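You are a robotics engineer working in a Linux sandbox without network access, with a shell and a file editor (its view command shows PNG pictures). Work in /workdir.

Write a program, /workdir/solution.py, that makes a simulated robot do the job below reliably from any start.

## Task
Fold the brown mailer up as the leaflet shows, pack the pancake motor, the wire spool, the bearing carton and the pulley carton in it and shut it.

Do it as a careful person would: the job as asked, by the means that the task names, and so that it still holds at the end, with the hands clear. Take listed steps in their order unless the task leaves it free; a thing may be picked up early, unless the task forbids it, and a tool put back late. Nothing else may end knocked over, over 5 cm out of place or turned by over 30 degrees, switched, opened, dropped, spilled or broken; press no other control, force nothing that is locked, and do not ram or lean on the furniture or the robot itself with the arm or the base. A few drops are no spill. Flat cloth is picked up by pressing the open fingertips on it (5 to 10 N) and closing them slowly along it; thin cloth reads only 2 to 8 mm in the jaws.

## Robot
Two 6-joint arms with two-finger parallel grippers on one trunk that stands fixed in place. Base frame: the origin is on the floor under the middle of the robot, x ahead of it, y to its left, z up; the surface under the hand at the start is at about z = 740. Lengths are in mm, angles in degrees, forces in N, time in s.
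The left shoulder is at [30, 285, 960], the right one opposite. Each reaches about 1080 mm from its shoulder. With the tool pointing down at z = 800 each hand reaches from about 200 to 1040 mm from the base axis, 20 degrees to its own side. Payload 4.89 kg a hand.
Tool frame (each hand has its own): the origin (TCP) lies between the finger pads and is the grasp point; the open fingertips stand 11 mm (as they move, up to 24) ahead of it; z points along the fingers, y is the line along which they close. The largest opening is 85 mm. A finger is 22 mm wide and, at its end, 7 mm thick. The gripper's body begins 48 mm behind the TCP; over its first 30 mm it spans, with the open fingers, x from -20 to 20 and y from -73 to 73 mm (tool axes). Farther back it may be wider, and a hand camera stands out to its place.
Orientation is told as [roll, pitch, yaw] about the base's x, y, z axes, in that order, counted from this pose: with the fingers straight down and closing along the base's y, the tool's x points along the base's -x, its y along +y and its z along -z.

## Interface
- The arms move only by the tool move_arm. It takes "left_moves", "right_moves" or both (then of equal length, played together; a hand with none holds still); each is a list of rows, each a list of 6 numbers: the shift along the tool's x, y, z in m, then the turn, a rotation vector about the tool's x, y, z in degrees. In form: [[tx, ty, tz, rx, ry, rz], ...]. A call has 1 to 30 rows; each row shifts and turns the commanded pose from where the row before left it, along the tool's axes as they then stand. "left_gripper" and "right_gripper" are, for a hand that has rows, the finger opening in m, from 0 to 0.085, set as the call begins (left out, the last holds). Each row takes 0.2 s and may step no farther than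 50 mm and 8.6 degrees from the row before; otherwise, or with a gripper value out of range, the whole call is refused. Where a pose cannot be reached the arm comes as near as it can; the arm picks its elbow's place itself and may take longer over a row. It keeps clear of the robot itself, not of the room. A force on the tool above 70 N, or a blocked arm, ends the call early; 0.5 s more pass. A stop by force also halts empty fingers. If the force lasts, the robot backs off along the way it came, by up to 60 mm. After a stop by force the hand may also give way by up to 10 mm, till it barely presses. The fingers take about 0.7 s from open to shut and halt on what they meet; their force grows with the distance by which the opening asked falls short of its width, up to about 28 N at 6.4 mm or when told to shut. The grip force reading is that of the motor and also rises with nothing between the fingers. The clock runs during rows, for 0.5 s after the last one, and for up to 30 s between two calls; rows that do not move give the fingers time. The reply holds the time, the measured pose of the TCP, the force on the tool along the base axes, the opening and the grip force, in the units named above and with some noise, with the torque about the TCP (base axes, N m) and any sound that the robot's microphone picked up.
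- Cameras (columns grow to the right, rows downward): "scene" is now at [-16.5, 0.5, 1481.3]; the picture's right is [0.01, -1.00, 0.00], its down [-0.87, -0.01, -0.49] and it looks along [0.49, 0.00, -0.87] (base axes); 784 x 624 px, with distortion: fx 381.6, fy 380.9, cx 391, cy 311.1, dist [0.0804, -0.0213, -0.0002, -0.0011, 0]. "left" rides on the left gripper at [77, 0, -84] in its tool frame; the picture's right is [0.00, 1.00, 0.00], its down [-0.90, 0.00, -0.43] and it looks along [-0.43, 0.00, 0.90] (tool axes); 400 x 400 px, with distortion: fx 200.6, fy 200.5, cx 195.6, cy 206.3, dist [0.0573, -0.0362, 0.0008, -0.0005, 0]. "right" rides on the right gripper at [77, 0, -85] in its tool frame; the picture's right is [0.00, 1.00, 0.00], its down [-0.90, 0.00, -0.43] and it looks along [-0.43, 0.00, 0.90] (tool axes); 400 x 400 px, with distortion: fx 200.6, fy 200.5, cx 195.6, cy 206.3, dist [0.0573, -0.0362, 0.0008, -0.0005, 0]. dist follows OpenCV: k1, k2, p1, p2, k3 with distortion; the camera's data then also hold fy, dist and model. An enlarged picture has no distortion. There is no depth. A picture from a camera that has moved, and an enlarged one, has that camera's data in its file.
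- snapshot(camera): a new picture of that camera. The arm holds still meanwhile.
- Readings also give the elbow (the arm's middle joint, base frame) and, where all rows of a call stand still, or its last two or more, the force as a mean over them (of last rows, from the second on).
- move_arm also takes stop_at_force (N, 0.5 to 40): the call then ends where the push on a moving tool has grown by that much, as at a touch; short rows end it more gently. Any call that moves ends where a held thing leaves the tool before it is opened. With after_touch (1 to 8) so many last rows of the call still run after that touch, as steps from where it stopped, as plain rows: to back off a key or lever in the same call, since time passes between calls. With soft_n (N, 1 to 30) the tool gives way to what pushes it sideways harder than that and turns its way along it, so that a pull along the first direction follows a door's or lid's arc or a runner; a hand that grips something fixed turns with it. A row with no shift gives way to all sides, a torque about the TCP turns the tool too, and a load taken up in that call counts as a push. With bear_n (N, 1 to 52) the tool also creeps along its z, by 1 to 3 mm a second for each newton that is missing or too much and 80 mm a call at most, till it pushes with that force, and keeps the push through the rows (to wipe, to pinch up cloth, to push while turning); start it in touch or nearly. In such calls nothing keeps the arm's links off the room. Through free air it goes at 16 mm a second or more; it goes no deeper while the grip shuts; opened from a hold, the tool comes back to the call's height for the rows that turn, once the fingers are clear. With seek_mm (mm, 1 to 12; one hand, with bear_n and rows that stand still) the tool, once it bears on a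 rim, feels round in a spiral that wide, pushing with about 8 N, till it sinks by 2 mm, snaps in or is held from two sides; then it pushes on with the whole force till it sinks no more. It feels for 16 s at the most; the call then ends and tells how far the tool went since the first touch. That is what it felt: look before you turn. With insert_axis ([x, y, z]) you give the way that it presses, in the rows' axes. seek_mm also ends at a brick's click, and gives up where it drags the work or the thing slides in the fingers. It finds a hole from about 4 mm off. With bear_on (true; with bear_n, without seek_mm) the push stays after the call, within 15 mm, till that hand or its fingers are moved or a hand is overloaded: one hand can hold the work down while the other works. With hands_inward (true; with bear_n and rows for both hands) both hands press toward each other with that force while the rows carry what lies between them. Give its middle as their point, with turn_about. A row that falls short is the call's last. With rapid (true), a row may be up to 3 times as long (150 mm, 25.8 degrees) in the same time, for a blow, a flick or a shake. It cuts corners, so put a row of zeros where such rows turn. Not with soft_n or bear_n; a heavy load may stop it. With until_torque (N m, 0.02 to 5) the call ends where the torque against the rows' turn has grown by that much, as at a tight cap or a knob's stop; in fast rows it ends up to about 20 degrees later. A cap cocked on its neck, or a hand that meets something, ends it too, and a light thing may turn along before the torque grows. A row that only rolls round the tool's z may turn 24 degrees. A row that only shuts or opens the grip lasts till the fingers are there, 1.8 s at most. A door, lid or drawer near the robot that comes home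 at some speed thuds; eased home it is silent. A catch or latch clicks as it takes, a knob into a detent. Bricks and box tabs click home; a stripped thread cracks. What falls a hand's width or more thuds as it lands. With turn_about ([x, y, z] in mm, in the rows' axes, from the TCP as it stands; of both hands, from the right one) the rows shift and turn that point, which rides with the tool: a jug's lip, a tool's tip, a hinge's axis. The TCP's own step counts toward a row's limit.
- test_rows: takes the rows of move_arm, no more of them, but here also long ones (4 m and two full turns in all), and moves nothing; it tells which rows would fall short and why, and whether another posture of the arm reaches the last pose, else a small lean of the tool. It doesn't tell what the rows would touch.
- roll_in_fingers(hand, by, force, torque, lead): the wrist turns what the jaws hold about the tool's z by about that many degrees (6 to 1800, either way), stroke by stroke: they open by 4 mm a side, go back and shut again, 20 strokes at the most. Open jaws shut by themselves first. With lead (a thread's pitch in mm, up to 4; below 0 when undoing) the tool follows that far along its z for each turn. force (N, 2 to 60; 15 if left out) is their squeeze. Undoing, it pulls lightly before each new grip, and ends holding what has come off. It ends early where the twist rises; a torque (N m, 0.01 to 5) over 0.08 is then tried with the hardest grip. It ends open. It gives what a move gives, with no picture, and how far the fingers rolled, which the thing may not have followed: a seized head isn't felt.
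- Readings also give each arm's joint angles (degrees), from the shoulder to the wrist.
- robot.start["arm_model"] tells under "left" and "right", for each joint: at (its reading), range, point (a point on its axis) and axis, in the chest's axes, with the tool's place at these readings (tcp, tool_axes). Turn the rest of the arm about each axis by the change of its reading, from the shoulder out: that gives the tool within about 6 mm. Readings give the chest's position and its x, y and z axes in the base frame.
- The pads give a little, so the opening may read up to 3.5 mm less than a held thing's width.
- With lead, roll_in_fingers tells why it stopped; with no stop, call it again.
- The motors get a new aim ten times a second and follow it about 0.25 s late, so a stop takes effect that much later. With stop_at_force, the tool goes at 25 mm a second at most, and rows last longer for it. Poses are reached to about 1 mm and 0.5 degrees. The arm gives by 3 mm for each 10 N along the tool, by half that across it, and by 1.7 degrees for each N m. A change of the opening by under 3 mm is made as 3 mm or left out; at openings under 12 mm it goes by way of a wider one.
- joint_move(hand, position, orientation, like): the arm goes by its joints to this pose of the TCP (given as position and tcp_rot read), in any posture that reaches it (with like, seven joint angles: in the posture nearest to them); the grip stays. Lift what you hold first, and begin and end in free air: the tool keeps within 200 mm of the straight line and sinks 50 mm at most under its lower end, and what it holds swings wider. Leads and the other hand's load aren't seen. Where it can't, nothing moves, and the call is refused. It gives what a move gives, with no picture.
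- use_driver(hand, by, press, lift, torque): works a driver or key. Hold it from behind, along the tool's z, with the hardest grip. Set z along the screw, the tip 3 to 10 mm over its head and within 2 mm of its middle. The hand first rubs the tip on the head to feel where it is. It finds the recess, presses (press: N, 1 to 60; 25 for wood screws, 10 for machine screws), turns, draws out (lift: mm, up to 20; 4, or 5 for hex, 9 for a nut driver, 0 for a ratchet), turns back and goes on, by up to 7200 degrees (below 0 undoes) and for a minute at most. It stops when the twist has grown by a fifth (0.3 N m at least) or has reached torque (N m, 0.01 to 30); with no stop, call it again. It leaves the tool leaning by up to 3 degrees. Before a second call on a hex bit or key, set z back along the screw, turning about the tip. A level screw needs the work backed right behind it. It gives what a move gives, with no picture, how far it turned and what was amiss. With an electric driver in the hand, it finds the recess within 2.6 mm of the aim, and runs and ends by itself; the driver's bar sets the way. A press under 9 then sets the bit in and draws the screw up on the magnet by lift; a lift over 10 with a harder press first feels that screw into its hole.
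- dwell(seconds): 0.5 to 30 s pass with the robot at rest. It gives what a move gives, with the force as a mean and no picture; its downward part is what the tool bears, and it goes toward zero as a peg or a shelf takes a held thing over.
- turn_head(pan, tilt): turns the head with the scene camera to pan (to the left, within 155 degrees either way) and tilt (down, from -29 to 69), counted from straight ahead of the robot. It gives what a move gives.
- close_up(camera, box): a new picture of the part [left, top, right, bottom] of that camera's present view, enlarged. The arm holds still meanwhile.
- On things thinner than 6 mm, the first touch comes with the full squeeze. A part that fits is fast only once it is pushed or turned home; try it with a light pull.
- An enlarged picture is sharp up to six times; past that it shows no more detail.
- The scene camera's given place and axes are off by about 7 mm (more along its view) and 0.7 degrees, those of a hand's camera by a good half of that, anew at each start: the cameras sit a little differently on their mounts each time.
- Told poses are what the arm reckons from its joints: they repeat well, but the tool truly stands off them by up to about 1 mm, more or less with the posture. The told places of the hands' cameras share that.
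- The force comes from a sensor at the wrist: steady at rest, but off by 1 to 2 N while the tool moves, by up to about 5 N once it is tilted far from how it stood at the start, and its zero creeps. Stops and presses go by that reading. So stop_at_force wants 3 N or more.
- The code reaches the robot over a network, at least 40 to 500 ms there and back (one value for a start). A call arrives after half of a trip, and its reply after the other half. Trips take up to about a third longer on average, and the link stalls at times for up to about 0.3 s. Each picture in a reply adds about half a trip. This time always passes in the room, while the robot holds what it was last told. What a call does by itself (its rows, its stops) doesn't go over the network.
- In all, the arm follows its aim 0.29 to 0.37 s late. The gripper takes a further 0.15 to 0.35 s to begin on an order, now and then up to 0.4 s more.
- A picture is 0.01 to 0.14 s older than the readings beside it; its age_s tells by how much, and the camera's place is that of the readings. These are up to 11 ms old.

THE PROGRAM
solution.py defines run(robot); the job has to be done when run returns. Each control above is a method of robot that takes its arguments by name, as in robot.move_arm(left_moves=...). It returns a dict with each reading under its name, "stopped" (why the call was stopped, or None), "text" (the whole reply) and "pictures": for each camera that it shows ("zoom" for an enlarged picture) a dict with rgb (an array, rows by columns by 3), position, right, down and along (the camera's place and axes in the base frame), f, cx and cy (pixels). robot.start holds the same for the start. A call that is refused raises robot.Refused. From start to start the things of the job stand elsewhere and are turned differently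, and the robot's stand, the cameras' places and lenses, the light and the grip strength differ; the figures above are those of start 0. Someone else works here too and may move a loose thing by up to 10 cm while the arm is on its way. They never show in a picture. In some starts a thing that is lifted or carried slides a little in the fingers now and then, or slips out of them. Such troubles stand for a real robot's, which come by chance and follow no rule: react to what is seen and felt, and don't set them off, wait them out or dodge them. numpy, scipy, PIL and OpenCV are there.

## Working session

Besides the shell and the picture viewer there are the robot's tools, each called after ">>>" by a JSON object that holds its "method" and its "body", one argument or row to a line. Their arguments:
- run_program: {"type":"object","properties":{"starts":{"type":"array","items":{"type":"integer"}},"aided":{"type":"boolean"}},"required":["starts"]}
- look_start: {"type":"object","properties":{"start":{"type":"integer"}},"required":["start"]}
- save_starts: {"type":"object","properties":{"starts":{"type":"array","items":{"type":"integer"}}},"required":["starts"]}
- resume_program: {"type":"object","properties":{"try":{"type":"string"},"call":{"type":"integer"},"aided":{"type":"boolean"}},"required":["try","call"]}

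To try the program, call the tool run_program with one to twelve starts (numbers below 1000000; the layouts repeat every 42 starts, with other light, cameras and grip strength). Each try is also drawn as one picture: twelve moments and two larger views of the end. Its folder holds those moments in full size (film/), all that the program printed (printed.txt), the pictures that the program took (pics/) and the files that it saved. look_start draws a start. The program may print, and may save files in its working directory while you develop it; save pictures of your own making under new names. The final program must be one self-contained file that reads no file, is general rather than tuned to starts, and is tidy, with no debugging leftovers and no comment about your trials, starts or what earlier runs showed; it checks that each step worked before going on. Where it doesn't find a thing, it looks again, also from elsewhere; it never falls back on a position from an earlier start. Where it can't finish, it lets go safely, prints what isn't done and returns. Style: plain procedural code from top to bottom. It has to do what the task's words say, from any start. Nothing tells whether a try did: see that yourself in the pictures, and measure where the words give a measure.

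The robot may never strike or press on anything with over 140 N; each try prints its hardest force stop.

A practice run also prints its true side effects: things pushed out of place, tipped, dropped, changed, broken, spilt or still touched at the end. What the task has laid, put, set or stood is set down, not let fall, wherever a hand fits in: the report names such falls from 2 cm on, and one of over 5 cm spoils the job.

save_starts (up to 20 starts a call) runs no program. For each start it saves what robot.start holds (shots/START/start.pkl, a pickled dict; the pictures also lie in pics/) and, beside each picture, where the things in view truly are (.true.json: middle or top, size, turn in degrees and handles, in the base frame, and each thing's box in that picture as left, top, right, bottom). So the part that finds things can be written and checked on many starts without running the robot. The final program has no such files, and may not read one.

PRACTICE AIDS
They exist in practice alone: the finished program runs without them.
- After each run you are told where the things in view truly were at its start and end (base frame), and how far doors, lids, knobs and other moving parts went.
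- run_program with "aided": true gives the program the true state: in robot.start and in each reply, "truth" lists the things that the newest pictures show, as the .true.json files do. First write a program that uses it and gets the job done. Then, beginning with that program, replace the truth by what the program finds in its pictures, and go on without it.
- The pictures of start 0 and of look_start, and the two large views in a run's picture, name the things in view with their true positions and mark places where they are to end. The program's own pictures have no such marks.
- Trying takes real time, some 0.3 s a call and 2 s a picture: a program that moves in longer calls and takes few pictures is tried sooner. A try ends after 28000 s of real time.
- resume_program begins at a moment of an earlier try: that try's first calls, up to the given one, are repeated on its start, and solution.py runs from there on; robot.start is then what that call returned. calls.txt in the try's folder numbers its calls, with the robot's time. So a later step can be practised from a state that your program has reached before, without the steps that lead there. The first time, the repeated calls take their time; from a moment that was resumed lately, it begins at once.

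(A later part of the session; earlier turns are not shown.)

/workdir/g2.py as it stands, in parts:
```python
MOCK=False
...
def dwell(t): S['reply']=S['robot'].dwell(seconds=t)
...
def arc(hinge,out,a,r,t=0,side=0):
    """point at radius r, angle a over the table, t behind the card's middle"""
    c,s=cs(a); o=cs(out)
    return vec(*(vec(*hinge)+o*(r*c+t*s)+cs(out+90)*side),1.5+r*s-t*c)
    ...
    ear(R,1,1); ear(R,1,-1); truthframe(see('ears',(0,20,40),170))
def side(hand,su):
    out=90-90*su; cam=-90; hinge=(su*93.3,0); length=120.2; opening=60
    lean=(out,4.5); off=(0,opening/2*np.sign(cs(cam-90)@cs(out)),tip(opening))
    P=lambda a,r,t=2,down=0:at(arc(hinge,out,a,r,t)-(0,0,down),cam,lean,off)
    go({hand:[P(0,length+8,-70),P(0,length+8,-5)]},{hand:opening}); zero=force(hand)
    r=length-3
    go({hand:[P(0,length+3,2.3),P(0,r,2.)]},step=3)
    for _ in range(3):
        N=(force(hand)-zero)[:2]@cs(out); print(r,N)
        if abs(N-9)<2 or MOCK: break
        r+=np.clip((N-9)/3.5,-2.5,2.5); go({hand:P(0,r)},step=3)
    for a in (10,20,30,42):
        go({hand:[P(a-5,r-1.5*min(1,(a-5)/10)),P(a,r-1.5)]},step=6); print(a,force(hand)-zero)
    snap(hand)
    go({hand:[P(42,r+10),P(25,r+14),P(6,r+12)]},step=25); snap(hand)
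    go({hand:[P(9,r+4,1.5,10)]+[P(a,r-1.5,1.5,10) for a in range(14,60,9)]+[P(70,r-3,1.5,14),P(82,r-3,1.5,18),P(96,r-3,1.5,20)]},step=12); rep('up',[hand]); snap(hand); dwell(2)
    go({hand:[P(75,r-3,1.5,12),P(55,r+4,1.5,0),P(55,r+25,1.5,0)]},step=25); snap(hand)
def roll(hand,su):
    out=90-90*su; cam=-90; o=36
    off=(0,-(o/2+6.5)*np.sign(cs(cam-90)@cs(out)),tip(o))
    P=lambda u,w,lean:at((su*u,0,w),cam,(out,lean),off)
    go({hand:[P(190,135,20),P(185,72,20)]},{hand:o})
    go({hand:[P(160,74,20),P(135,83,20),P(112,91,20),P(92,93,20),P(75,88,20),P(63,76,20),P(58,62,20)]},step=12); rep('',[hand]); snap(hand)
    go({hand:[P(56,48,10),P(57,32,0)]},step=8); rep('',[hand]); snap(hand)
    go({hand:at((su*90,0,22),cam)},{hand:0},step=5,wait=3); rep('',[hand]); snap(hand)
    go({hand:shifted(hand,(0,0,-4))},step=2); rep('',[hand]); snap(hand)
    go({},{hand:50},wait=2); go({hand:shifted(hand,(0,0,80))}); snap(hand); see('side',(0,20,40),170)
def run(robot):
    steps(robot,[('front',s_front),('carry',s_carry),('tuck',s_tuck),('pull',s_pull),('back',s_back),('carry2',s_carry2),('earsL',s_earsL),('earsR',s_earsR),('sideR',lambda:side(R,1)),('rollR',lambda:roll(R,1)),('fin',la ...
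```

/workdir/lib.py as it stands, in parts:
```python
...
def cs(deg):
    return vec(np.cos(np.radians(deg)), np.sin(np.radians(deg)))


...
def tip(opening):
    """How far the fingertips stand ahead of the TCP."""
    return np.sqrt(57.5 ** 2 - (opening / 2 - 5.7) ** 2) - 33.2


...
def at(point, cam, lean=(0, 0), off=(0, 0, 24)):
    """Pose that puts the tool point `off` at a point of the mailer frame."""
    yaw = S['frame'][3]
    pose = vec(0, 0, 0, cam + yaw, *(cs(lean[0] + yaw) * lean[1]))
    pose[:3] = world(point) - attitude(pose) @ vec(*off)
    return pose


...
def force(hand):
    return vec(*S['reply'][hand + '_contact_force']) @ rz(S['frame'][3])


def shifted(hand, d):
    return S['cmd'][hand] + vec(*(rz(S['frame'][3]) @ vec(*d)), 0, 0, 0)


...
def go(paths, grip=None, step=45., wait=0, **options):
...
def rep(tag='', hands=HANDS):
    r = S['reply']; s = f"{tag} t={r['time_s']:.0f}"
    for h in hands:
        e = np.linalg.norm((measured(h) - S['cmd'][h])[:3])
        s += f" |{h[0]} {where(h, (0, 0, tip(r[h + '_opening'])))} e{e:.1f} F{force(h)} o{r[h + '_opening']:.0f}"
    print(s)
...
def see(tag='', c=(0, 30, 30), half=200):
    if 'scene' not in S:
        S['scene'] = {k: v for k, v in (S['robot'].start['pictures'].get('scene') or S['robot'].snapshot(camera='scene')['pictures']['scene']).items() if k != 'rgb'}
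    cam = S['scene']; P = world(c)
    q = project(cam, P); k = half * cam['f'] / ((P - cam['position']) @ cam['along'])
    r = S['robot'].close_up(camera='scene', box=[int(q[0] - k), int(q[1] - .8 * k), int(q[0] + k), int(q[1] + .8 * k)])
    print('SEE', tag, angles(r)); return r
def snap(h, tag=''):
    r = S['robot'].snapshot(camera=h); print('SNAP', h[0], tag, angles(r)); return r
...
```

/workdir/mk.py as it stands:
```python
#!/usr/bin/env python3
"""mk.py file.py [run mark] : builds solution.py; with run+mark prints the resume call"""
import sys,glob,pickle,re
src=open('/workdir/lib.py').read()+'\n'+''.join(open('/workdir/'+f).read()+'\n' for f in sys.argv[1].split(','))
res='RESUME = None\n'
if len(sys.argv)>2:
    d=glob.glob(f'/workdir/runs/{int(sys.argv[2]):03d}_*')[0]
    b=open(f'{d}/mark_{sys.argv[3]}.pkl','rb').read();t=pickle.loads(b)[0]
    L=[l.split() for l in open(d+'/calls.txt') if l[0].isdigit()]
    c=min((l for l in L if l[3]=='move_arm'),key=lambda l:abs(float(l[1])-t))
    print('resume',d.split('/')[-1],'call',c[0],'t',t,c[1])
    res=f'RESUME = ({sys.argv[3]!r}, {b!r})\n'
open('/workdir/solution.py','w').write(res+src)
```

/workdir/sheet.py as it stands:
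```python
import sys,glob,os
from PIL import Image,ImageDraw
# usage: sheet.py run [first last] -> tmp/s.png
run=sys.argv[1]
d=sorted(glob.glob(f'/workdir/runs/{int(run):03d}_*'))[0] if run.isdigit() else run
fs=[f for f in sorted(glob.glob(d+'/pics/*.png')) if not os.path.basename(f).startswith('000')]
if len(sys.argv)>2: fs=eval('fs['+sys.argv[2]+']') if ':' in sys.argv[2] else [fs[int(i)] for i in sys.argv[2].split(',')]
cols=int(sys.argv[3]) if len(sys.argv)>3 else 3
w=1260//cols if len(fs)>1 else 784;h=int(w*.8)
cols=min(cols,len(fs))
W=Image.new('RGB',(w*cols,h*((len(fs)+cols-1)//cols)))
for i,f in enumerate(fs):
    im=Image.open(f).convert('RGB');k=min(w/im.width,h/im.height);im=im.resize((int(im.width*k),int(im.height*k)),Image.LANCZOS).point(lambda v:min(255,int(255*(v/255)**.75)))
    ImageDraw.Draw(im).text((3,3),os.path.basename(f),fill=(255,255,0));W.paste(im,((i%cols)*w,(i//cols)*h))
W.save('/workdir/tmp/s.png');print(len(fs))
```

View /workdir/tmp/leaf.png

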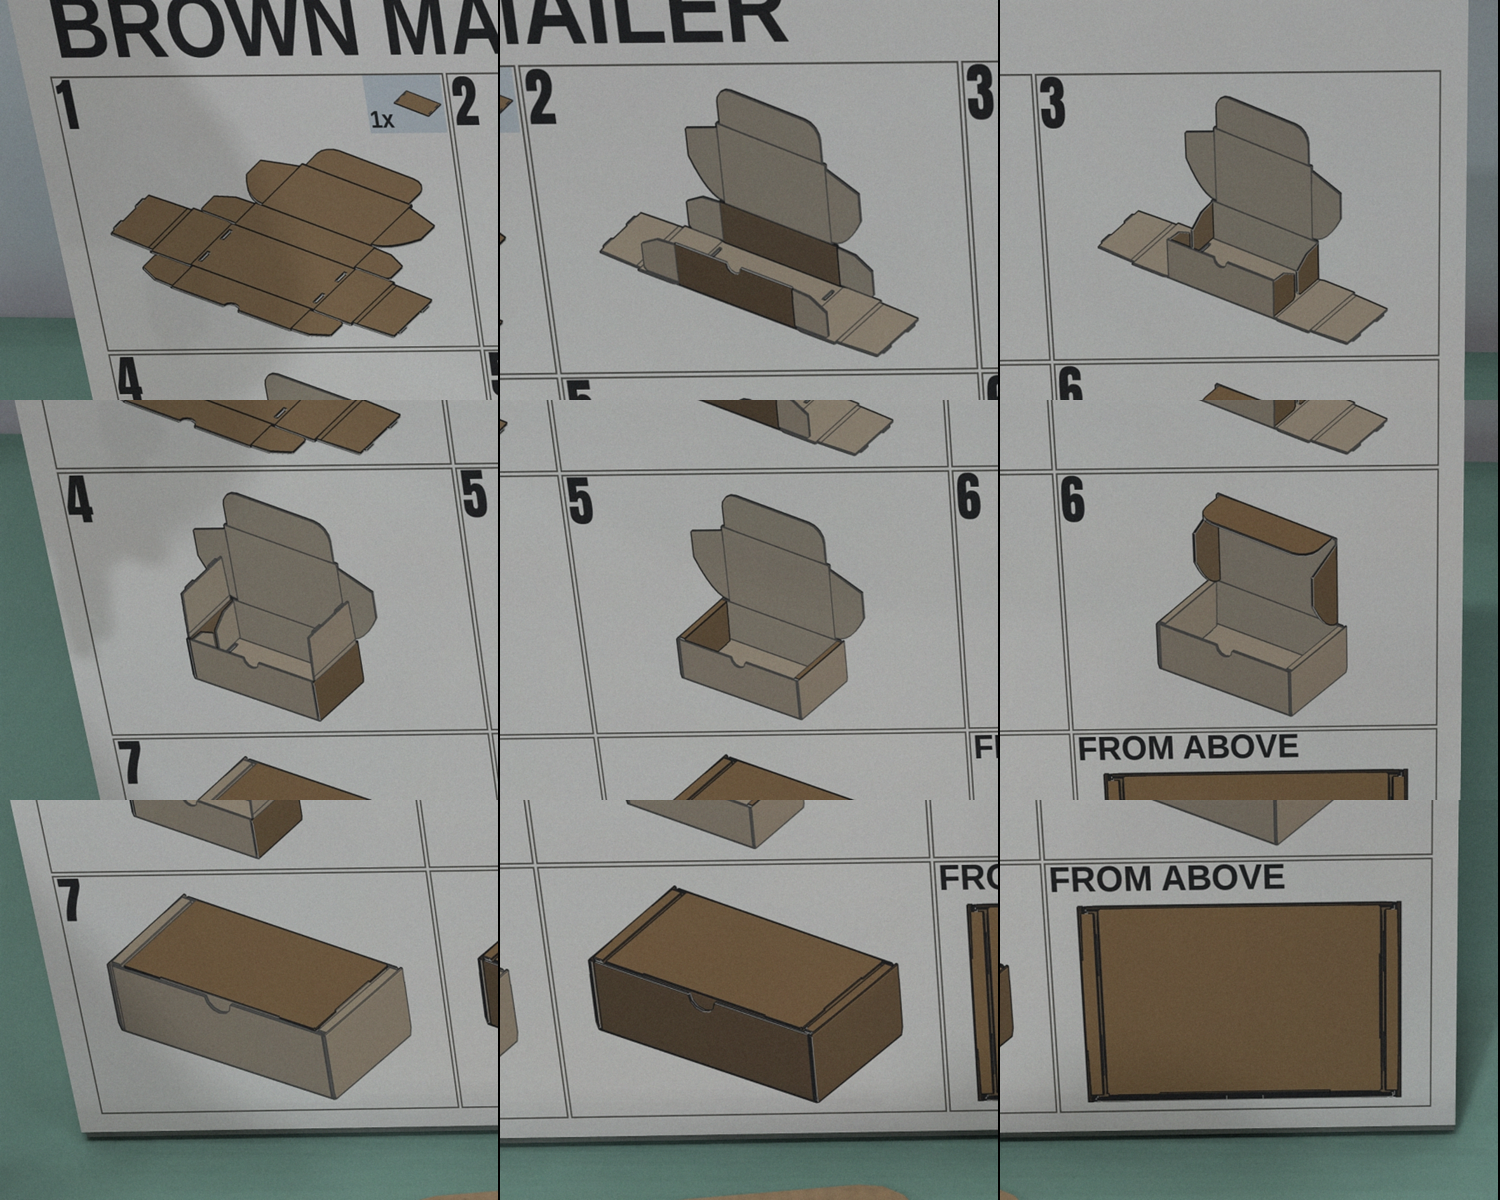

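```bash
cd /workdir && cat runs/021_start0/printed.txt | cut -c1-260 && python3 sheet.py 21 -12: 4
```

```text
== tuck
hold t=63 |r [ 29.2 137.    5.9] e15.1 F[10.5 -7.8 33.4] o0
 lift 0:r48.5 N8.4 T0.7 | 10:r47.5 N7.7 T3.2 | 20:r46.2 N8.8 T4.9 | 30:r45.3 N9.6 T5.8 | 40:r44.6 N8.4 T5.2
bite t=79 |l [-15.3 214.4  36.3] e2.6 F[-0.4  4.9  1.8] o61
pinch t=80 |l [-14.5 224.5  26.6] e5.3 F[ 0.8 -0.5 10.8] o3
hold t=88 |r [ 9.9 -8.6  5.7] e14.0 F[13.9 -5.4 34. ] o0
== pull
20 [ 1.3  9.3 -9.1]
43 [  1.4   3.4 -10.8]
66 [  2.2   3.2 -10.5]
89 [ 2.6  2.9 -9.9]
SNAP l  M[-1.  1.  1.] -89/0 BW=62 FW=90 L=41 LFE=-44 RFE=-44 TF=-12
== back
 t=112 |l [-4.4 25.5 30.9] e7.2 F[ 2.   9.9 15. ] o0 |r [ 8.5 -7.9  5.8] e14.0 F[ 7.7 -5.9 33.2] o0
SNAP l  M[-2.  1.  1.] -89/0 BW=139 FW=90 L=-46 LBE=-7 LFE=-44 RBE=-7 RFE=-44
SNAP l free M[-2. -1.  1.] -89/0 BW=143 FW=90 L=-22 LBE=-14 RBE=-14 TF=4
BW t=122 |l [-4.1 16.1 21.5] e13.1 F[-3.2  6.5 36.6] o0
SNAP l  M[ -2. -12.   1.] -89/0 BW=148 FW=90 L=-21 LBE=-22 RBE=-22 TF=5
SNAP l  M[ -2. -20.   1.] -90/0 BW=90 L=-20 RBE=-32 RFE=-44 TF=5
== carry2
SNAP r  M[ -2. -20.   1.] -90/0 BW=90 FW=90 L=-20 RBE=-32 RFE=-44 TF=5
pinch t=141 |r [ 35.  -55.7  27.5] e0.9 F[ 0.4 -0.  -0.3] o3
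== earsL
hold t=154 |r [38.9  1.6  4.5] e16.8 F[ 9.6 -8.1 36.2] o0
155 t=163 |l [-60.6  28.8  18.6] e1.9 F[-2.9  0.8  1.1] o0
SNAP l  M[-1.  1.  1.] -90/0 BW=82 FW=90 LBE=149 LFE=-43 RBE=-32 RFE=-43
155 t=177 |l [-61.1 -31.1  18.4] e1.3 F[-1.1  1.2  0.9] o0
SNAP l  M[-2.  2.  1.] -90/0 BW=82 FW=86 LBE=87 LFE=158 RBE=-32 RFE=-43
== earsR
hold t=195 |l [-44.4  -1.    4.8] e12.9 F[-1.1 -7.6 36.4] o0
155 t=202 |r [60.3 31.4 18. ] e0.8 F[ 4.1 -0.2 -1.6] o0
SNAP r  M[-3.  1.  1.] -90/0 BW=81 FW=86 LBE=86 LFE=91 RBE=148 RFE=-43
155 t=215 |r [ 60.7 -28.3  17.9] e1.4 F[ 0.8  0.6 -0.6] o0
SNAP r  M[-2.  2.  1.] -90/0 BW=81 FW=87 LBE=86 LFE=91 RBE=87 RFE=153
SEE ears M[-2.  2.  1.] -90/0 BW=81 FW=86 L=-21 LBE=86 LFE=91
== sideR
117.2 8.6
10 [6.9 1.  1.5]
20 [4.7 0.3 1.1]
30 [ 3.6 -0.6  0.1]
42 [-0.2  0.9  0.5]
SNAP r  M[0. 0. 1.] -91/0 BW=81 FW=86 LBE=86 LFE=91 RBE=87 RFE=89
SNAP r  M[0. 0. 1.] -91/0 BW=81 FW=86 LBE=86 LFE=91 RBE=87 RFE=89
up t=242 |r [52.3  0.8 97.4] e1.1 F[ 0.4 -0.  -0.2] o61
SNAP r  M[0. 0. 1.] -91/0 BW=81 FW=86 L=-21 LBE=86 LFE=91 RBE=87 RFE=89
SNAP r  M[0. 0. 1.] -91/0 BW=81 FW=86 L=-21 LBE=86 LFE=91 RBE=87 RFE=89
== rollR
 t=254 |r [80.9  1.1 53.1] e1.1 F[ 1.   0.4 -1.7] o36
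SNAP r  M[0. 0. 1.] -91/0 BW=81 FW=86 LBE=86 LFE=91 RBE=87 RFE=89
 t=256 |r [80.8  1.2 31.4] e1.4 F[-0.2  0.1  0.4] o36
SNAP r  M[0. 0. 1.] -91/0 BW=81 FW=86 LBE=86 LFE=91 RBE=87 RFE=89
 t=258 |r [88.8  0.8 25.4] e3.9 F[-0.4 -3.   8.7] o3
SNAP r  M[0. 0. 1.] -91/0 BW=81 FW=86 LBE=86 LFE=91 RBE=92 RFE=92
 t=259 |r [88.7  1.2 24.4] e6.8 F[-0.2 -3.7 15.6] o3
SNAP r  M[0. 0. 1.] -91/0 BW=81 FW=87 LBE=86 LFE=91 RBE=92 RFE=92
SNAP r  M[0. 1. 1.] -91/0 BW=81 FW=87 LBE=86 LFE=91 RBE=87 RFE=89
SEE side M[0. 1. 1.] -91/0 BW=81 FW=87 LBE=86 LFE=91 RBE=87 RFE=89
== fin
12
```

View /workdir/tmp/s.png

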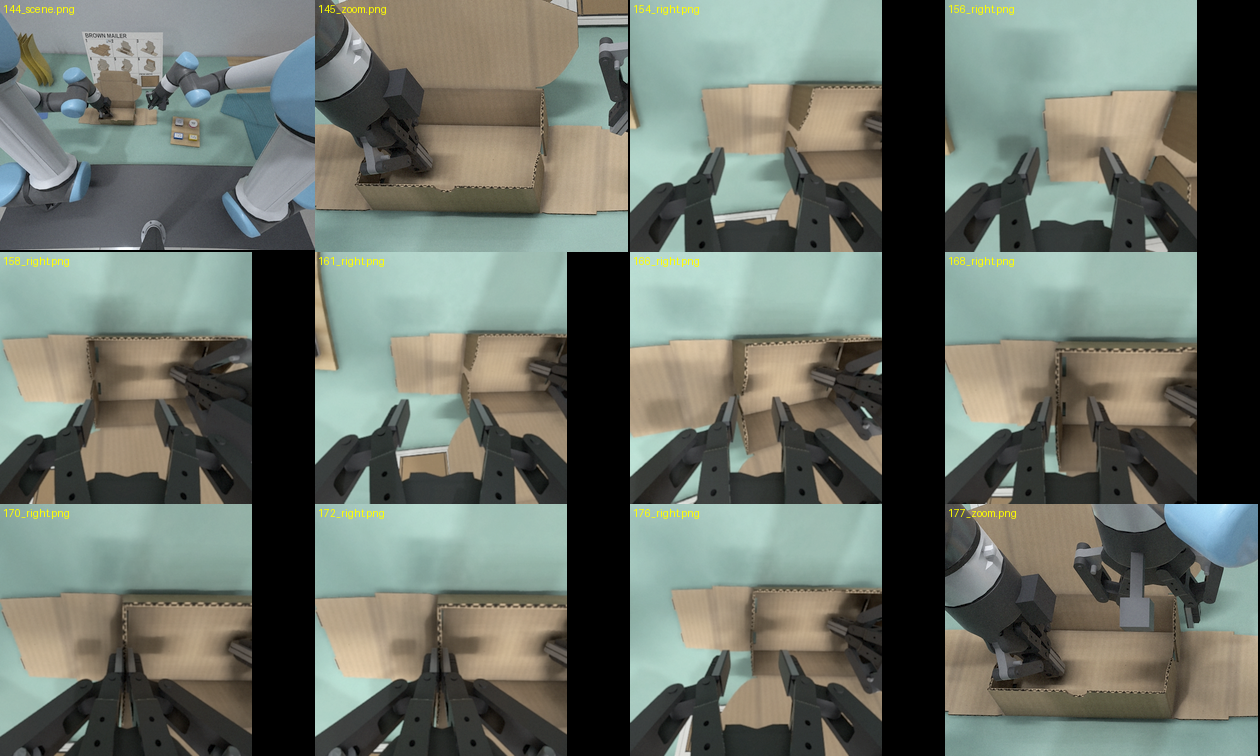

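```bash
cd /workdir && python3 -c "import mujoco" ; nproc; python3 - <<'E'
s=open('g2.py').read()
i=s.index('def side(hand,su):'); j=s.index('def roll(hand,su):')
s=s[:i]+'''def side(hand,su):
    out=90-90*su; cam=-90; hinge=(su*93.3,0); length=120.2; opening=60
    off=(0,opening/2*np.sign(cs(cam-90)@cs(out)),tip(opening))
    P=lambda a,r,lean=4.5,t=2:at(arc(hinge,out,a,r,t),cam,(out,lean),off)
    go({hand:[P(0,length+8,t=-70),P(0,length+8,t=-5)]},{hand:opening}); zero=force(hand)
    r=length-3
    go({hand:[P(0,length+3,t=2.3),P(0,r)]},step=3)
    for _ in range(3):
        N=(force(hand)-zero)[:2]@cs(out); print(r,N)
        if abs(N-9)<2 or MOCK: break
        r+=np.clip((N-9)/3.5,-2.5,2.5); go({hand:P(0,r)},step=3)
    go({hand:[P(4,r-.5,8),P(8,r-1.2,15),P(12,r-2.2,23)]},step=5); print(force(hand)-zero); snap(hand)
    go({hand:[P(16,r-3.5,31),P(20,r-6,38),P(26,r-11,40)]},step=5); print(force(hand)-zero); snap(hand)
    go({hand:[P(36,r-14,40),P(50,r-14,38),P(65,r-14,32),P(80,r-14,25),P(92,r-14,20)]},step=15); rep('up',[hand]); snap(hand)
    Q=lambda a,r,lean:at(arc(hinge,out,a,r,1.5)+(0,0,58),cam,(out,lean),off)
    go({hand:[Q(110,42,20),Q(130,38,20),Q(150,36,20)]},step=12); rep('T',[hand]); snap(hand)
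    go({hand:[Q(170,36,20),Q(190,36,15)]},step=12); rep('T',[hand]); snap(hand); dwell(2)
    go({hand:[Q(160,38,20),Q(130,42,20),Q(100,48,20),Q(60,60,20),Q(50,90,20)]},step=25); snap(hand)
'''+s[j:]
s=s.replace("go({hand:[P(190,135,20),P(185,72,20)]},{hand:o})","go({hand:[P(170,135,20),P(165,76,20)]},{hand:o})").replace("go({hand:[P(160,74,20),P(135,83,20),","go({hand:[P(135,83,20),")
open('g2.py','w').write(s)
E
./mk.py g2.py && python3 mock.py | tail -12; ./mk.py g2.py 21 sideR
```

```text
2
no mailer truth
== earsL
== earsR
no mailer truth
== sideR
117.2 0.0
[0. 0. 0.]
[0. 0. 0.]
   MOCK call 93 t 211 {'arms': (10, 'body', 'finger', 3)}
== rollR
== fin
total time 230 calls 103
resume 021_start0 call 116 t 224.2 224.2
```

```bash
cd /workdir && python3 -c "import mujoco; print(mujoco.__version__)" 2>&1; pip list 2>/dev/null | head -40
```

```text
3.10.0
```

>>> {"method": "resume_program", "body": {
  "try": "021_start0",
  "call": 116,
  "aided": true
}}

```text
start 0: the program ran to its end; ended at 268 s after 31 calls; force stops 0; side effects: mailer is still touched; picture: runs/022_start0/film.png
truly, at the start (base frame, mm): brown mailer middle [360.0, 152.0, 741.0], turned -83.0 degrees; pancake motor middle [409.0, -132.0, 764.0], turned -97.0 degrees; brown mailer inside top [364.0, 153.0, 743.0], turned -83.0 degrees; wire spool middle [400.0, -207.0, 758.0], turned -97.0 degrees; bearing carton middle [326.0, -122.0, 758.0], turned -97.0 degrees; pulley carton middle [317.0, -197.0, 759.0], turned -97.0 degrees; mailer leaflet middle [758.0, 172.0, 873.0], turned -88.0 degrees; brown mailer tuck flap middle [607.0, 184.0, 741.0], turned to -0.0 degrees (shut 90.0, open 0.0); brown mailer lid middle [528.0, 174.0, 741.0], turned to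 -0.0 degrees (shut 90.0, open 0.0); brown mailer right lid wing middle [542.0, 71.0, 741.0], turned to 0.0 degrees (shut 90.0, open 0.0); brown mailer left lid wing middle [516.0, 276.0, 741.0], turned to 0.0 degrees (shut 90.0, open 0.0); brown mailer back wall middle [445.0, 163.0, 741.0], turned to -0.0 degrees (shut 90.0, open 0.0); brown mailer right back ear middle [458.0, 49.0, 741.0], turned to 0.0 degrees (shut 90.0, open 0.0); brown mailer left back ear middle [429.0, 277.0, 741.0], turned to 0.0 degrees (shut 90.0, open 0.0); brown mailer right outer wall middle [375.0, 31.0, 741.0], turned to -0.0 degrees (shut 90.0, open 0.0); brown mailer left outer wall middle [344.0, 274.0, 741.0], turned to -0.0 degrees (shut 90.0, open 0.0)
truly, at the end (base frame, mm): brown mailer middle [458.0, 207.0, 741.0], turned -91.0 degrees; pancake motor middle [409.0, -132.0, 764.0], turned -97.0 degrees; brown mailer inside top [462.0, 207.0, 743.0], turned -91.0 degrees; wire spool middle [400.0, -207.0, 758.0], turned -97.0 degrees; bearing carton middle [326.0, -122.0, 758.0], turned -97.0 degrees; pulley carton middle [317.0, -197.0, 759.0], turned -97.0 degrees; brown mailer left front ear middle [419.0, 297.0, 774.0], turned to 91.1 degrees (shut 90.0, open 0.0); brown mailer right inner wall middle [456.0, 87.0, 818.0], turned to 53.0 degrees (shut 90.0, open 0.0); brown mailer left back ear middle [495.0, 298.0, 773.0], turned to 86.5 degrees (shut 90.0, open 0.0); brown mailer front wall middle [394.0, 208.0, 769.0], turned to 75.9 degrees (shut 90.0, open 0.0); brown mailer left outer wall middle [459.0, 330.0, 742.0], turned to 0.1 degrees (shut 90.0, open 0.0); brown mailer back wall middle [519.0, 207.0, 770.0], turned to 80.9 degrees (shut 90.0, open 0.0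); brown mailer right wall top middle [456.0, 76.0, 790.0], turned to 11.6 degrees (shut 90.0, open 0.0); brown mailer right lid wing middle [550.0, 103.0, 847.0], turned to 1.3 degrees (shut 90.0, open 0.0); brown mailer right back ear middle [493.0, 116.0, 773.0], turned to 86.6 degrees (shut 90.0, open 0.0); brown mailer right front ear middle [418.0, 117.0, 774.0], turned to 88.8 degrees (shut 90.0, open 0.0)
truly, parts that move: brown mailer tuck flap turns from 90 (shut) to 0 (open) degrees: -0 at the start, -12 to 89.7 on the way, 4.7 at the end; brown mailer lid turns from 90 (shut) to 0 (open) degrees: -0 at the start, -48.1 to 41 on the way, -20.8 at the end; brown mailer right lid wing turns from 90 (shut) to 0 (open) degrees: 0 at the start, -0.8 to 1.3 on the way, 1.3 at the end; brown mailer left lid wing turns from 90 (shut) to 0 (open) degrees: 0 at the start, 0 to 0.2 on the way, 0.2 at the end; brown mailer back wall turns from 90 (shut) to 0 (open) degrees: -0 at the start, -0 to 159.8 on the way, 80.9 at the end; brown mailer right back ear turns from 90 (shut) to 0 (open) degrees: 0 at the start, -68.5 to 148.3 on the way, 86.6 at the end; brown mailer left back ear turns from 90 (shut) to 0 (open) degrees: 0 at the start, -68.5 to 149.5 on the way, 86.5 at the end; brown mailer right outer wall turns from 90 (shut) to 0 (open) degrees: -0 at the start, -0 to 93.5 on the way, 51 at the end
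== sideR
117.2 8.200000000000001
[7.9 0.2 0.8]
SNAP r  M[0. 0. 1.] -91/0 BW=81 FW=86 LBE=86 LFE=91 RBE=87 RFE=89 RIW=10 RWT=10
[6.1 1.  1.2]
SNAP r  M[0. 0. 1.] -91/0 BW=81 FW=86 LBE=86 LFE=91 RBE=87 RFE=89 RIW=33 RWT=20
up t=238 |r [ 62.9   0.9 115. ] e1.1 F[ 1.9  1.8 -0.1] o61
SNAP r  M[0. 0. 1.] -91/0 BW=81 FW=86 LBE=86 LFE=91 RFE=89 RIW=39 RWT=20
T t=240 |r [33.7  0.9 88.9] e1.4 F[ 0.8 -0.2  1.2] o61
SNAP r  M[0. 0. 1.] -91/0 BW=81 FW=86 L=-21 LBE=86 LFE=91 RFE=89 RIW=69 ROW=72 RWT=24
T t=241 |r [28.2  1.  64.9] e2.4 F[ 4.7 -0.2  6.6] o61
SNAP r  M[0. 0. 1.] -91/0 BW=81 FW=86 L=-21 LBE=86 LFE=91 RFE=89 RIW=94 ROW=77 RWT=23
SNAP r  M[0. 0. 1.] -91/0 BW=81 FW=86 LBE=86 LFE=91 RBE=87 RIW=52 RWT=10
== rollR
 t=254 |r [82.7  1.8 56.4] e3.2 F[10.3  0.3  6.7] o40
SNAP r  M[0. 0. 1.] -91/0 BW=81 FW=85 LBE=86 LFE=91 RFE=142 RIW=78 ROW=94 RWT=22
 t=256 |r [78.4  1.8 45.8] e5.6 F[-1.  -1.1 10.9] o78
SNAP r  M[0. 0. 1.] -91/0 BW=81 FW=83 LBE=86 LFE=91 RFE=143 RIW=84 ROW=93 RWT=22
   !! 259.4 ['stopped in row 6 (right hand): the held thing left the tool; the commanded pose is now the measured one']
 t=259 |r [87.6  1.7 27.9] e0.0 F[-0.6 -0.4  3.9] o49
SNAP r  M[0. 0. 1.] -91/0 BW=81 FW=74 LBE=86 LFE=91 RFE=99 RIW=91 ROW=81 RWT=19
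 t=261 |r [86.8  2.  26.3] e2.5 F[ 1.4 -1.1  7.6] o48
SNAP r  M[0. 1. 1.] -91/0 BW=81 FW=75 LBE=86 LFE=91 RFE=100 RIW=91 ROW=82 RWT=18
SNAP r  M[0. 1. 1.] -91/0 BW=81 FW=76 LBE=86 LFE=91 RBE=87 RFE=89 RIW=53 RWT=12
SEE side M[0. 1. 1.] -91/0 BW=81 FW=76 LBE=86 LFE=91 RBE=87 RFE=89 RIW=53 RWT=12
== fin
```

```bash
cd /workdir && python3 sheet.py 22 : 4; grep -h -E "RIW|ROW" runs/017_start0/printed.txt runs/020_start0/printed.txt | cut -c1-200
```

```text
12
SNAP r  M[-3.  2.  1.] -89/0 BW=68 FW=77 LBE=86 LFE=89 RBE=83 RFE=89 RIW=78 RWT=12
SNAP r  M[-3.  2.  1.] -89/0 BW=68 FW=77 LBE=86 LFE=89 RBE=88 RFE=89 RIW=6 ROW=88 RWT=-3
SNAP r  M[-2.  2.  1.] -90/0 BW=68 FW=77 LBE=86 LFE=89 RBE=83 RFE=89 RIW=29
SNAP r  M[-2.  2.  1.] -90/0 BW=68 FW=77 LBE=86 LFE=89 RBE=88 RFE=89 RIW=44 ROW=87 RWT=5
SNAP r  M[-2.  2.  1.] -90/0 BW=68 FW=77 LBE=86 LFE=89 RBE=98 RFE=104 RIW=89 ROW=93 RWT=13
SNAP r  M[-2.  2.  1.] -90/0 BW=68 FW=77 LBE=86 LFE=89 RBE=90 RFE=90 RIW=113 ROW=90 RWT=17
SNAP r  M[-2.  2.  1.] -90/0 BW=68 FW=77 LBE=86 LFE=89 RBE=89 RFE=89 RIW=112 ROW=90 RWT=21
SNAP r  M[-2.  2.  1.] -90/0 BW=69 FW=77 LBE=86 LFE=89 RBE=83 RFE=89 RIW=64 ROW=51 RWT=8
SEE side M[-2.  2.  1.] -90/0 BW=69 FW=77 LBE=86 LFE=89 RBE=83 RFE=89 RIW=64 ROW=51 RWT=8
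SNAP r  M[-1.  0.  1.] -90/0 FW=87 LFE=91 RFE=90 RIW=4 ROW=90 RWT=-3
SNAP r  M[-1.  0.  1.] -90/0 FW=87 LFE=91 RFE=90 RIW=87 ROW=90 RWT=13
SNAP r  M[-1.  0.  1.] -90/0 FW=87 LFE=91 RFE=89 RIW=128 ROW=87 RWT=10
SNAP r  M[0. 0. 1.] -90/0 FW=88 LFE=91 RFE=90 RIW=125 ROW=91 RWT=54
SNAP r  M[-1.  0.  1.] -90/0 FW=88 LFE=91 RFE=90 RIW=122 ROW=90 RWT=57
SNAP r  M[0. 0. 1.] -90/0 FW=88 LFE=91 RFE=88 RIW=71 ROW=52 RWT=29
SEE side M[0. 0. 1.] -90/0 FW=88 LFE=91 RFE=88 RIW=71 ROW=52 RWT=29
```

View /workdir/tmp/s.png

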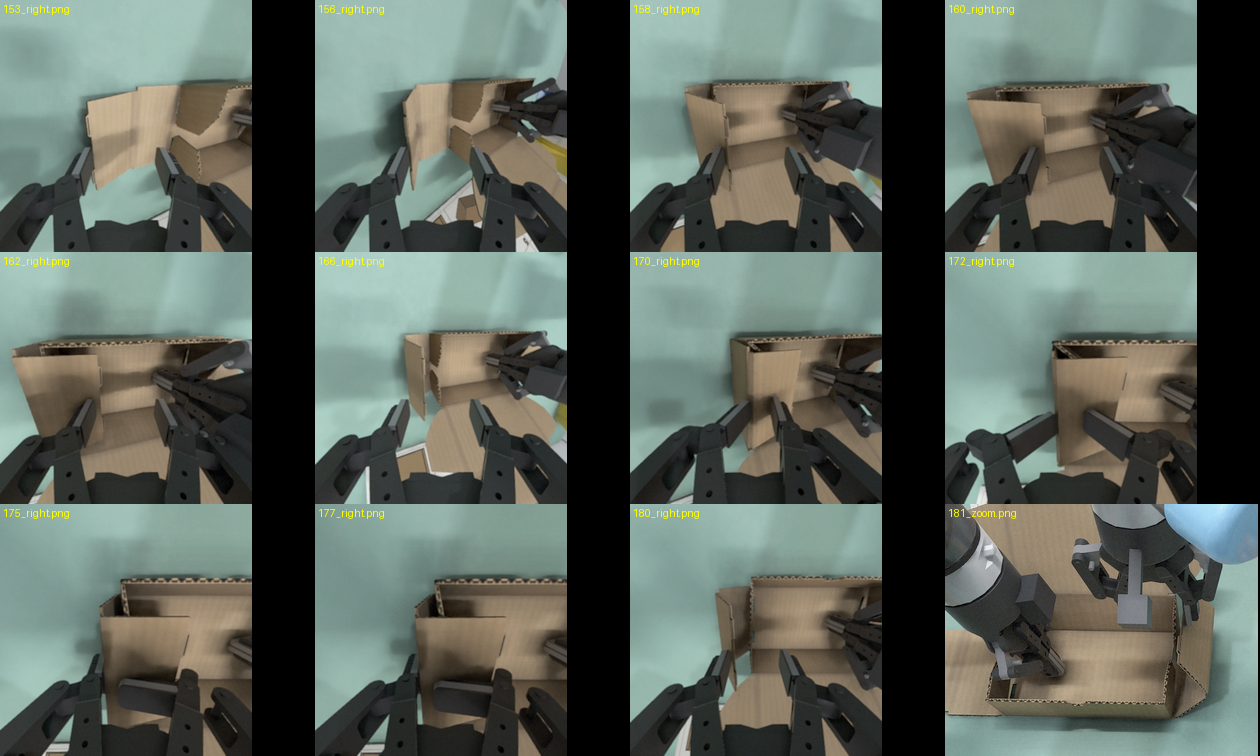

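```bash
cd /workdir
grep -n -A32 "^def side" g1.py | cut -c1-220; sed -n '/sideR/,$p' runs/020_start0/printed.txt | cut -c1-200
```

```text
114:def side(hand,su):
115-    out=90-90*su; cam=-90
116-    lift(hand,(su*155,0),out,58.5,cam); snap(hand); zero=force(hand)
117-    T=lambda a:at(arc((su*93.3,0),out,a,58)+(su*3.5*cs(a)[0],0,20+3.5*cs(a)[1]),cam)
118-    go({hand:[T(a) for a in (15,30,45,60,75,88)]},step=12); rep('up',[hand]); snap(hand); dwell(3)
119-    go({hand:T(60)}); go({},{hand:36},wait=1); go({hand:shifted(hand,(0,0,55))}); snap(hand)
120-def gather(hand,su,cam):
121-    P=lambda w,o:at((su*91,2,w),cam,off=(0,0,tip(o)))
122-    go({hand:shifted(hand,(0,0,90))})
123-    go({hand:[P(100,85),P(68,85)]},{hand:85}); zero=force(hand)
124-    go({hand:P(60,85)},step=3); print(force(hand)-zero,where(hand,(0,0,tip(85))))
125-    go({},{hand:30},wait=3); print(force(hand)-zero,where(hand,(0,0,tip(30))))
126-    snap(hand)
127-def roll(hand,su):
128-    gather(L,-1,-180)
129-    out=90-90*su; cam=-90; o=36
130-    off=(0,-(o/2+6.5)*np.sign(cs(cam-90)@cs(out)),tip(o))
131-    P=lambda u,w,lean:at((su*u,0,w),cam,(out,lean),off)
132-    go({hand:[P(175,135,20),P(170,75,20)]})
133-    go({hand:[P(140,82,20),P(115,93,20),P(92,97,20),P(73,90,20)]},step=15); rep('',[hand]); snap(hand)
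134-    go({hand:[P(61,76,20),P(56,62,20)]},step=10); rep('',[hand]); snap(hand)
135-    go({hand:[P(56,48,10),P(57,32,0)]},step=8); rep('',[hand]); snap(hand)
136-    go({hand:at((su*90,0,22),cam)},{hand:9},step=5,wait=3); rep('',[hand]); snap(hand)
137-    go({hand:shifted(hand,(0,0,-4))},step=2); rep('',[hand]); snap(hand)
138-    go({},{hand:36},wait=2); go({hand:shifted(hand,(0,0,80))}); snap(hand); go({L:shifted(L,(0,0,60))}); see('side',(0,20,40),170)
139-def run(robot):
140-    steps(robot,[('front',s_front),('carry',s_carry),('tuck',s_tuck),('pull',s_pull),('back',s_back),('end',s_earsL),('earsR',s_earsR),('sideR',lambda:side(R,1)),('rollR',lambda:roll(R,1)),('fin',lambda:0)])
== sideR
 lift 0:r55.0 N9.7 T-3.4 | 10:r54.3 N9.9 T1.3 | 20:r53.7 N10.1 T1.5 | 30:r53.2 N12.4 T1.6 | 40:r53.3 N11.5 T3.4
bite t=229 |r [144.9   1.3  41. ] e1.4 F[2.6 0.4 1. ] o61
pinch t=231 |r [157.6   1.4  21.1] e2.5 F[10.9 -1.8  2.5] o3
up t=234 |r [94.3  1.6 85. ] e2.9 F[1.6 1.6 4. ] o3
SNAP r  M[-1.  0.  1.] -90/0 FW=87 LFE=91 RFE=90 RIW=4 ROW=90 RWT=-3
== rollR
 t=248 |r [77.9  1.3 55.2] e2.4 F[2.4 1.6 1.7] o36
SNAP r  M[-1.  0.  1.] -90/0 FW=87 LFE=91 RFE=90 RIW=87 ROW=90 RWT=13
 t=249 |r [79.7  2.  33.1] e2.9 F[-1.3  0.2  1.8] o36
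SNAP r  M[-1.  0.  1.] -90/0 FW=87 LFE=91 RFE=89 RIW=128 ROW=87 RWT=10
 t=251 |r [90.3  1.3 24.6] e3.1 F[ 3.6 -1.7  7.3] o9
SNAP r  M[0. 0. 1.] -90/0 FW=88 LFE=91 RFE=90 RIW=125 ROW=91 RWT=54
 t=253 |r [90.3  1.3 24.2] e6.6 F[ 7.5 -4.1 16.4] o9
SNAP r  M[-1.  0.  1.] -90/0 FW=88 LFE=91 RFE=90 RIW=122 ROW=90 RWT=57
SNAP r  M[0. 0. 1.] -90/0 FW=88 LFE=91 RFE=88 RIW=71 ROW=52 RWT=29
SEE side M[0. 0. 1.] -90/0 FW=88 LFE=91 RFE=88 RIW=71 ROW=52 RWT=29
== fin
```

```bash
cd /workdir && python3 - <<'E'
s=open('g2.py').read()
i=s.index('def side(hand,su):'); j=s.index('def run(robot):')
s=s[:i]+'''def sidepose(su,p,lean,o=50):
    out=90-90*su; cam=-90
    return at((su*abs(p[0]),0,p[-1]),cam,(out,lean),(0,o/2*np.sign(cs(cam-90)@cs(out)),tip(o)))
def side(hand,su):
    out=90-90*su; length=120.2
    P=lambda a,r,lean=4.5,t=2:sidepose(su,arc((93.3,0),0,a,r,t),lean)
    go({hand:[P(0,length+8,t=-70),P(0,length+8,t=-5)]},{hand:50}); zero=force(hand)
    r=length-3
    go({hand:[P(0,length+3,t=2.3),P(0,r)]},step=3)
    for _ in range(3):
        N=(force(hand)-zero)[:2]@cs(out); print(r,N)
        if abs(N-9)<2 or MOCK: break
        r+=np.clip((N-9)/3.5,-2.5,2.5); go({hand:P(0,r)},step=3)
    go({hand:[P(4,r-.5,8),P(8,r-1.2,16),P(12,r-2,26),P(16,r-2.5,38),P(20,r-3.5,50)]},step=5); print(force(hand)-zero); snap(hand)
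    go({hand:[P(25,r-6,52),P(30,r-12,52)]},step=6); print(force(hand)-zero); snap(hand)
    go({hand:[P(45,92,50),P(65,84,45),P(80,82,45),P(93,82,45)]},step=12); rep('up',[hand]); snap(hand)
    Q=lambda a,r,lean=45:sidepose(su,arc((93.3,0),0,a,r,1.5)+(0,0,58),lean)
    go({hand:[Q(110,25),Q(130,25),Q(150,26)]},step=7); rep('T',[hand]); snap(hand)
    go({hand:[Q(170,28),Q(185,29,40)]},step=7); rep('T',[hand]); snap(hand); dwell(2)
    go({hand:[Q(160,26),Q(135,20,50),sidepose(su,(91,66),55),sidepose(su,(93,56),55),sidepose(su,(92,45),50)]},step=10); rep('O',[hand]); snap(hand)
def roll(hand,su):
    P=lambda u,w,lean,o=50:sidepose(su,(u,w),lean,o)
    go({hand:[P(93,44,25)]},step=7); rep('',[hand]); snap(hand)
    go({hand:[P(93,42,8),P(94,36,0)]},step=7); rep('',[hand]); snap(hand)
    go({hand:P(94,28,0,36)},{hand:36},step=5); rep('',[hand]); snap(hand)
    go({hand:P(94,24,0,22)},{hand:22},step=5); rep('',[hand]); snap(hand)
    go({hand:P(94.5,22,0,9)},{hand:9},step=5,wait=2); rep('',[hand]); snap(hand)
    go({},{hand:0},wait=2); rep('',[hand]); snap(hand)
    go({},{hand:50},wait=2); go({hand:shifted(hand,(0,0,80))}); snap(hand); see('side',(0,20,40),170)
'''+s[j:]
open('g2.py','w').write(s)
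E
./mk.py g2.py && python3 mock.py | tail -12; ./mk.py g2.py 21 sideR
```

```text
== carry2
no mailer truth
== earsL
== earsR
no mailer truth
== sideR
117.2 0.0
[0. 0. 0.]
[0. 0. 0.]
== rollR
== fin
total time 229 calls 104
resume 021_start0 call 116 t 224.2 224.2
```

>>> {"method": "resume_program", "body": {
  "try": "021_start0",
  "call": 116,
  "aided": true
}}

```text
start 0: the program ran to its end; ended at 277 s after 34 calls; force stops 0; side effects: mailer is still touched; picture: runs/023_start0/film.png
truly, at the start (base frame, mm): brown mailer middle [360.0, 152.0, 741.0], turned -83.0 degrees; pancake motor middle [409.0, -132.0, 764.0], turned -97.0 degrees; brown mailer inside top [364.0, 153.0, 743.0], turned -83.0 degrees; wire spool middle [400.0, -207.0, 758.0], turned -97.0 degrees; bearing carton middle [326.0, -122.0, 758.0], turned -97.0 degrees; pulley carton middle [317.0, -197.0, 759.0], turned -97.0 degrees; mailer leaflet middle [758.0, 172.0, 873.0], turned -88.0 degrees; brown mailer tuck flap middle [607.0, 184.0, 741.0], turned to -0.0 degrees (shut 90.0, open 0.0); brown mailer lid middle [528.0, 174.0, 741.0], turned to -0.0 degrees (shut 90.0, open 0.0); brown mailer right lid wing middle [542.0, 71.0, 741.0], turned to 0.0 degrees (shut 90.0, open 0.0); brown mailer left lid wing middle [516.0, 276.0, 741.0], turned to 0.0 degrees (shut 90.0, open 0.0); brown mailer back wall middle [445.0, 163.0, 741.0], turned to -0.0 degrees (shut 90.0, open 0.0); brown mailer right back ear middle [458.0, 49.0, 741.0], turned to 0.0 degrees (shut 90.0, open 0.0); brown mailer left back ear middle [429.0, 277.0, 741.0], turned to 0.0 degrees (shut 90.0, open 0.0); brown mailer right outer wall middle [375.0, 31.0, 741.0], turned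 to -0.0 degrees (shut 90.0, open 0.0); brown mailer left outer wall middle [344.0, 274.0, 741.0], turned to -0.0 degrees (shut 90.0, open 0.0)
truly, at the end (base frame, mm): brown mailer middle [458.0, 204.0, 741.0], turned -91.0 degrees; pancake motor middle [409.0, -132.0, 764.0], turned -97.0 degrees; brown mailer inside top [462.0, 204.0, 743.0], turned -91.0 degrees; wire spool middle [400.0, -207.0, 758.0], turned -97.0 degrees; bearing carton middle [326.0, -122.0, 758.0], turned -97.0 degrees; pulley carton middle [317.0, -197.0, 759.0], turned -97.0 degrees; brown mailer left front ear middle [426.0, 293.0, 771.0], turned to 91.1 degrees (shut 90.0, open 0.0); brown mailer left back ear middle [492.0, 295.0, 770.0], turned to 86.5 degrees (shut 90.0, open 0.0); brown mailer right inner wall middle [457.0, 101.0, 803.0], turned to 73.1 degrees (shut 90.0, open 0.0); brown mailer front wall middle [400.0, 204.0, 770.0], turned to 86.3 degrees (shut 90.0, open 0.0); brown mailer back wall middle [516.0, 203.0, 771.0], turned to 87.2 degrees (shut 90.0, open 0.0); brown mailer left outer wall middle [459.0, 326.0, 742.0], turned to 0.1 degrees (shut 90.0, open 0.0); brown mailer right lid wing middle [538.0, 99.0, 851.0], turned to 1.2 degrees (shut 90.0, open 0.0); brown mailer right wall top middle [456.0, 74.0, 790.0], turned to 37.3 degrees (shut 90.0, open 0.0); brown mailer right back ear middle [490.0, 112.0, 770.0], turned to 86.6 degrees (shut 90.0, open 0.0); brown mailer right front ear middle [423.0, 113.0, 771.0], turned to 87.6 degrees (shut 90.0, open 0.0)
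truly, parts that move: brown mailer tuck flap turns from 90 (shut) to 0 (open) degrees: -0 at the start, -0 to -0 on the way, -0 at the end; brown mailer lid turns from 90 (shut) to 0 (open) degrees: -0 at the start, -20.8 to -0 on the way, -20.8 at the end; brown mailer right lid wing turns from 90 (shut) to 0 (open) degrees: 0 at the start, 0 to 1.3 on the way, 1.2 at the end; brown mailer left lid wing turns from 90 (shut) to 0 (open) degrees: 0 at the start, 0 to 0.2 on the way, 0.2 at the end; brown mailer back wall turns from 90 (shut) to 0 (open) degrees: -0 at the start, -0 to 87.5 on the way, 87.2 at the end; brown mailer right back ear turns from 90 (shut) to 0 (open) degrees: 0 at the start, 0 to 121.9 on the way, 86.6 at the end; brown mailer left back ear turns from 90 (shut) to 0 (open) degrees: 0 at the start, 0 to 86.5 on the way, 86.5 at the end; brown mailer right outer wall turns from 90 (shut) to 0 (open) degrees: -0 at the start, -0 to 91.2 on the way, 87.9 at the end
== sideR
117.2 7.6
[8.4 2.3 0.3]
SNAP r  M[0. 0. 1.] -91/0 BW=81 FW=86 LBE=86 LFE=91 RBE=87 RIW=13 ROW=6 RWT=14
[ 4.4  1.4 -1.8]
SNAP r  M[0. 0. 1.] -91/0 BW=81 FW=86 LBE=86 LFE=91 RBE=87 RIW=8 ROW=22 RWT=9
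up t=238 |r [ 73.2   0.5 100.7] e0.7 F[ 3.4  2.  -1.3] o51
SNAP r  M[0. 0. 1.] -91/0 BW=81 FW=86 LBE=86 LFE=91 RBE=90 RFE=90 RIW=4 ROW=90 RWT=6
T t=240 |r [54.8  0.9 92.6] e1.5 F[7.2 1.9 1.6] o51
SNAP r  M[0. 0. 1.] -91/0 BW=81 FW=86 LBE=86 LFE=91 RBE=94 RFE=103 RIW=11 ROW=91 RWT=49
T t=242 |r [45.4  0.9 76.1] e1.6 F[5.2 2.  3.1] o52
SNAP r  M[0. 0. 1.] -91/0 BW=81 FW=86 LBE=86 LFE=91 RBE=96 RFE=104 RIW=13 ROW=91 RWT=73
O t=248 |r [76.5  0.8 66. ] e1.6 F[3.7 1.8 2. ] o54
SNAP r  M[0. 0. 1.] -91/0 BW=82 FW=86 LBE=86 LFE=91 RBE=89 RFE=89 RIW=7 ROW=66 RWT=95
== rollR
 t=252 |r [70.1  1.4 56.6] e2.2 F[0.5 0.9 4.1] o52
SNAP r  M[0. 0. 1.] -91/0 BW=82 FW=86 LBE=86 LFE=91 RBE=98 RFE=89 RIW=9 ROW=73 RWT=92
 t=253 |r [63.9  1.3 45.6] e9.9 F[-8.6  0.3 16.2] o56
SNAP r  M[0. 0. 1.] -91/0 BW=88 FW=86 LBE=86 LFE=91 RBE=122 RFE=89 RIW=76 ROW=89 RWT=38
 t=256 |r [67.7  1.5 43.5] e15.0 F[-16.1  -1.4  24.2] o54
SNAP r  M[0. 0. 1.] -91/0 BW=86 FW=86 LBE=86 LFE=91 RBE=109 RFE=89 RIW=101 ROW=87 RWT=18
 t=257 |r [74.9  1.5 41. ] e15.4 F[-16.   -3.1  26. ] o53
SNAP r  M[0. 0. 1.] -91/0 BW=87 FW=86 LBE=86 LFE=91 RBE=89 RFE=88 RIW=116 ROW=82 RWT=11
 t=259 |r [77.8  1.9 38.8] e17.2 F[-29.1  -0.2  22.1] o55
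SNAP r  M[3. 1. 1.] -91/0 BW=87 FW=86 LBE=86 LFE=91 RBE=89 RFE=88 RIW=119 ROW=83 RWT=10
 t=266 |r [88.9  1.4 26.9] e3.2 F[-3.5  0.1  5.3] o43
SNAP r  M[4. 1. 1.] -91/0 BW=87 FW=86 LBE=86 LFE=91 RBE=89 RFE=89 RIW=108 ROW=89 RWT=52
SNAP r  M[3. 1. 1.] -91/0 BW=87 FW=86 LBE=86 LFE=91 RBE=87 RFE=88 RIW=73 RWT=37
SEE side M[3. 1. 1.] -91/0 BW=87 FW=86 LBE=86 LFE=91 RBE=87 RFE=88 RIW=73 RWT=37
== fin
```

```bash
cd /workdir && python3 sheet.py 23 2:11 3
```

```text
9
```

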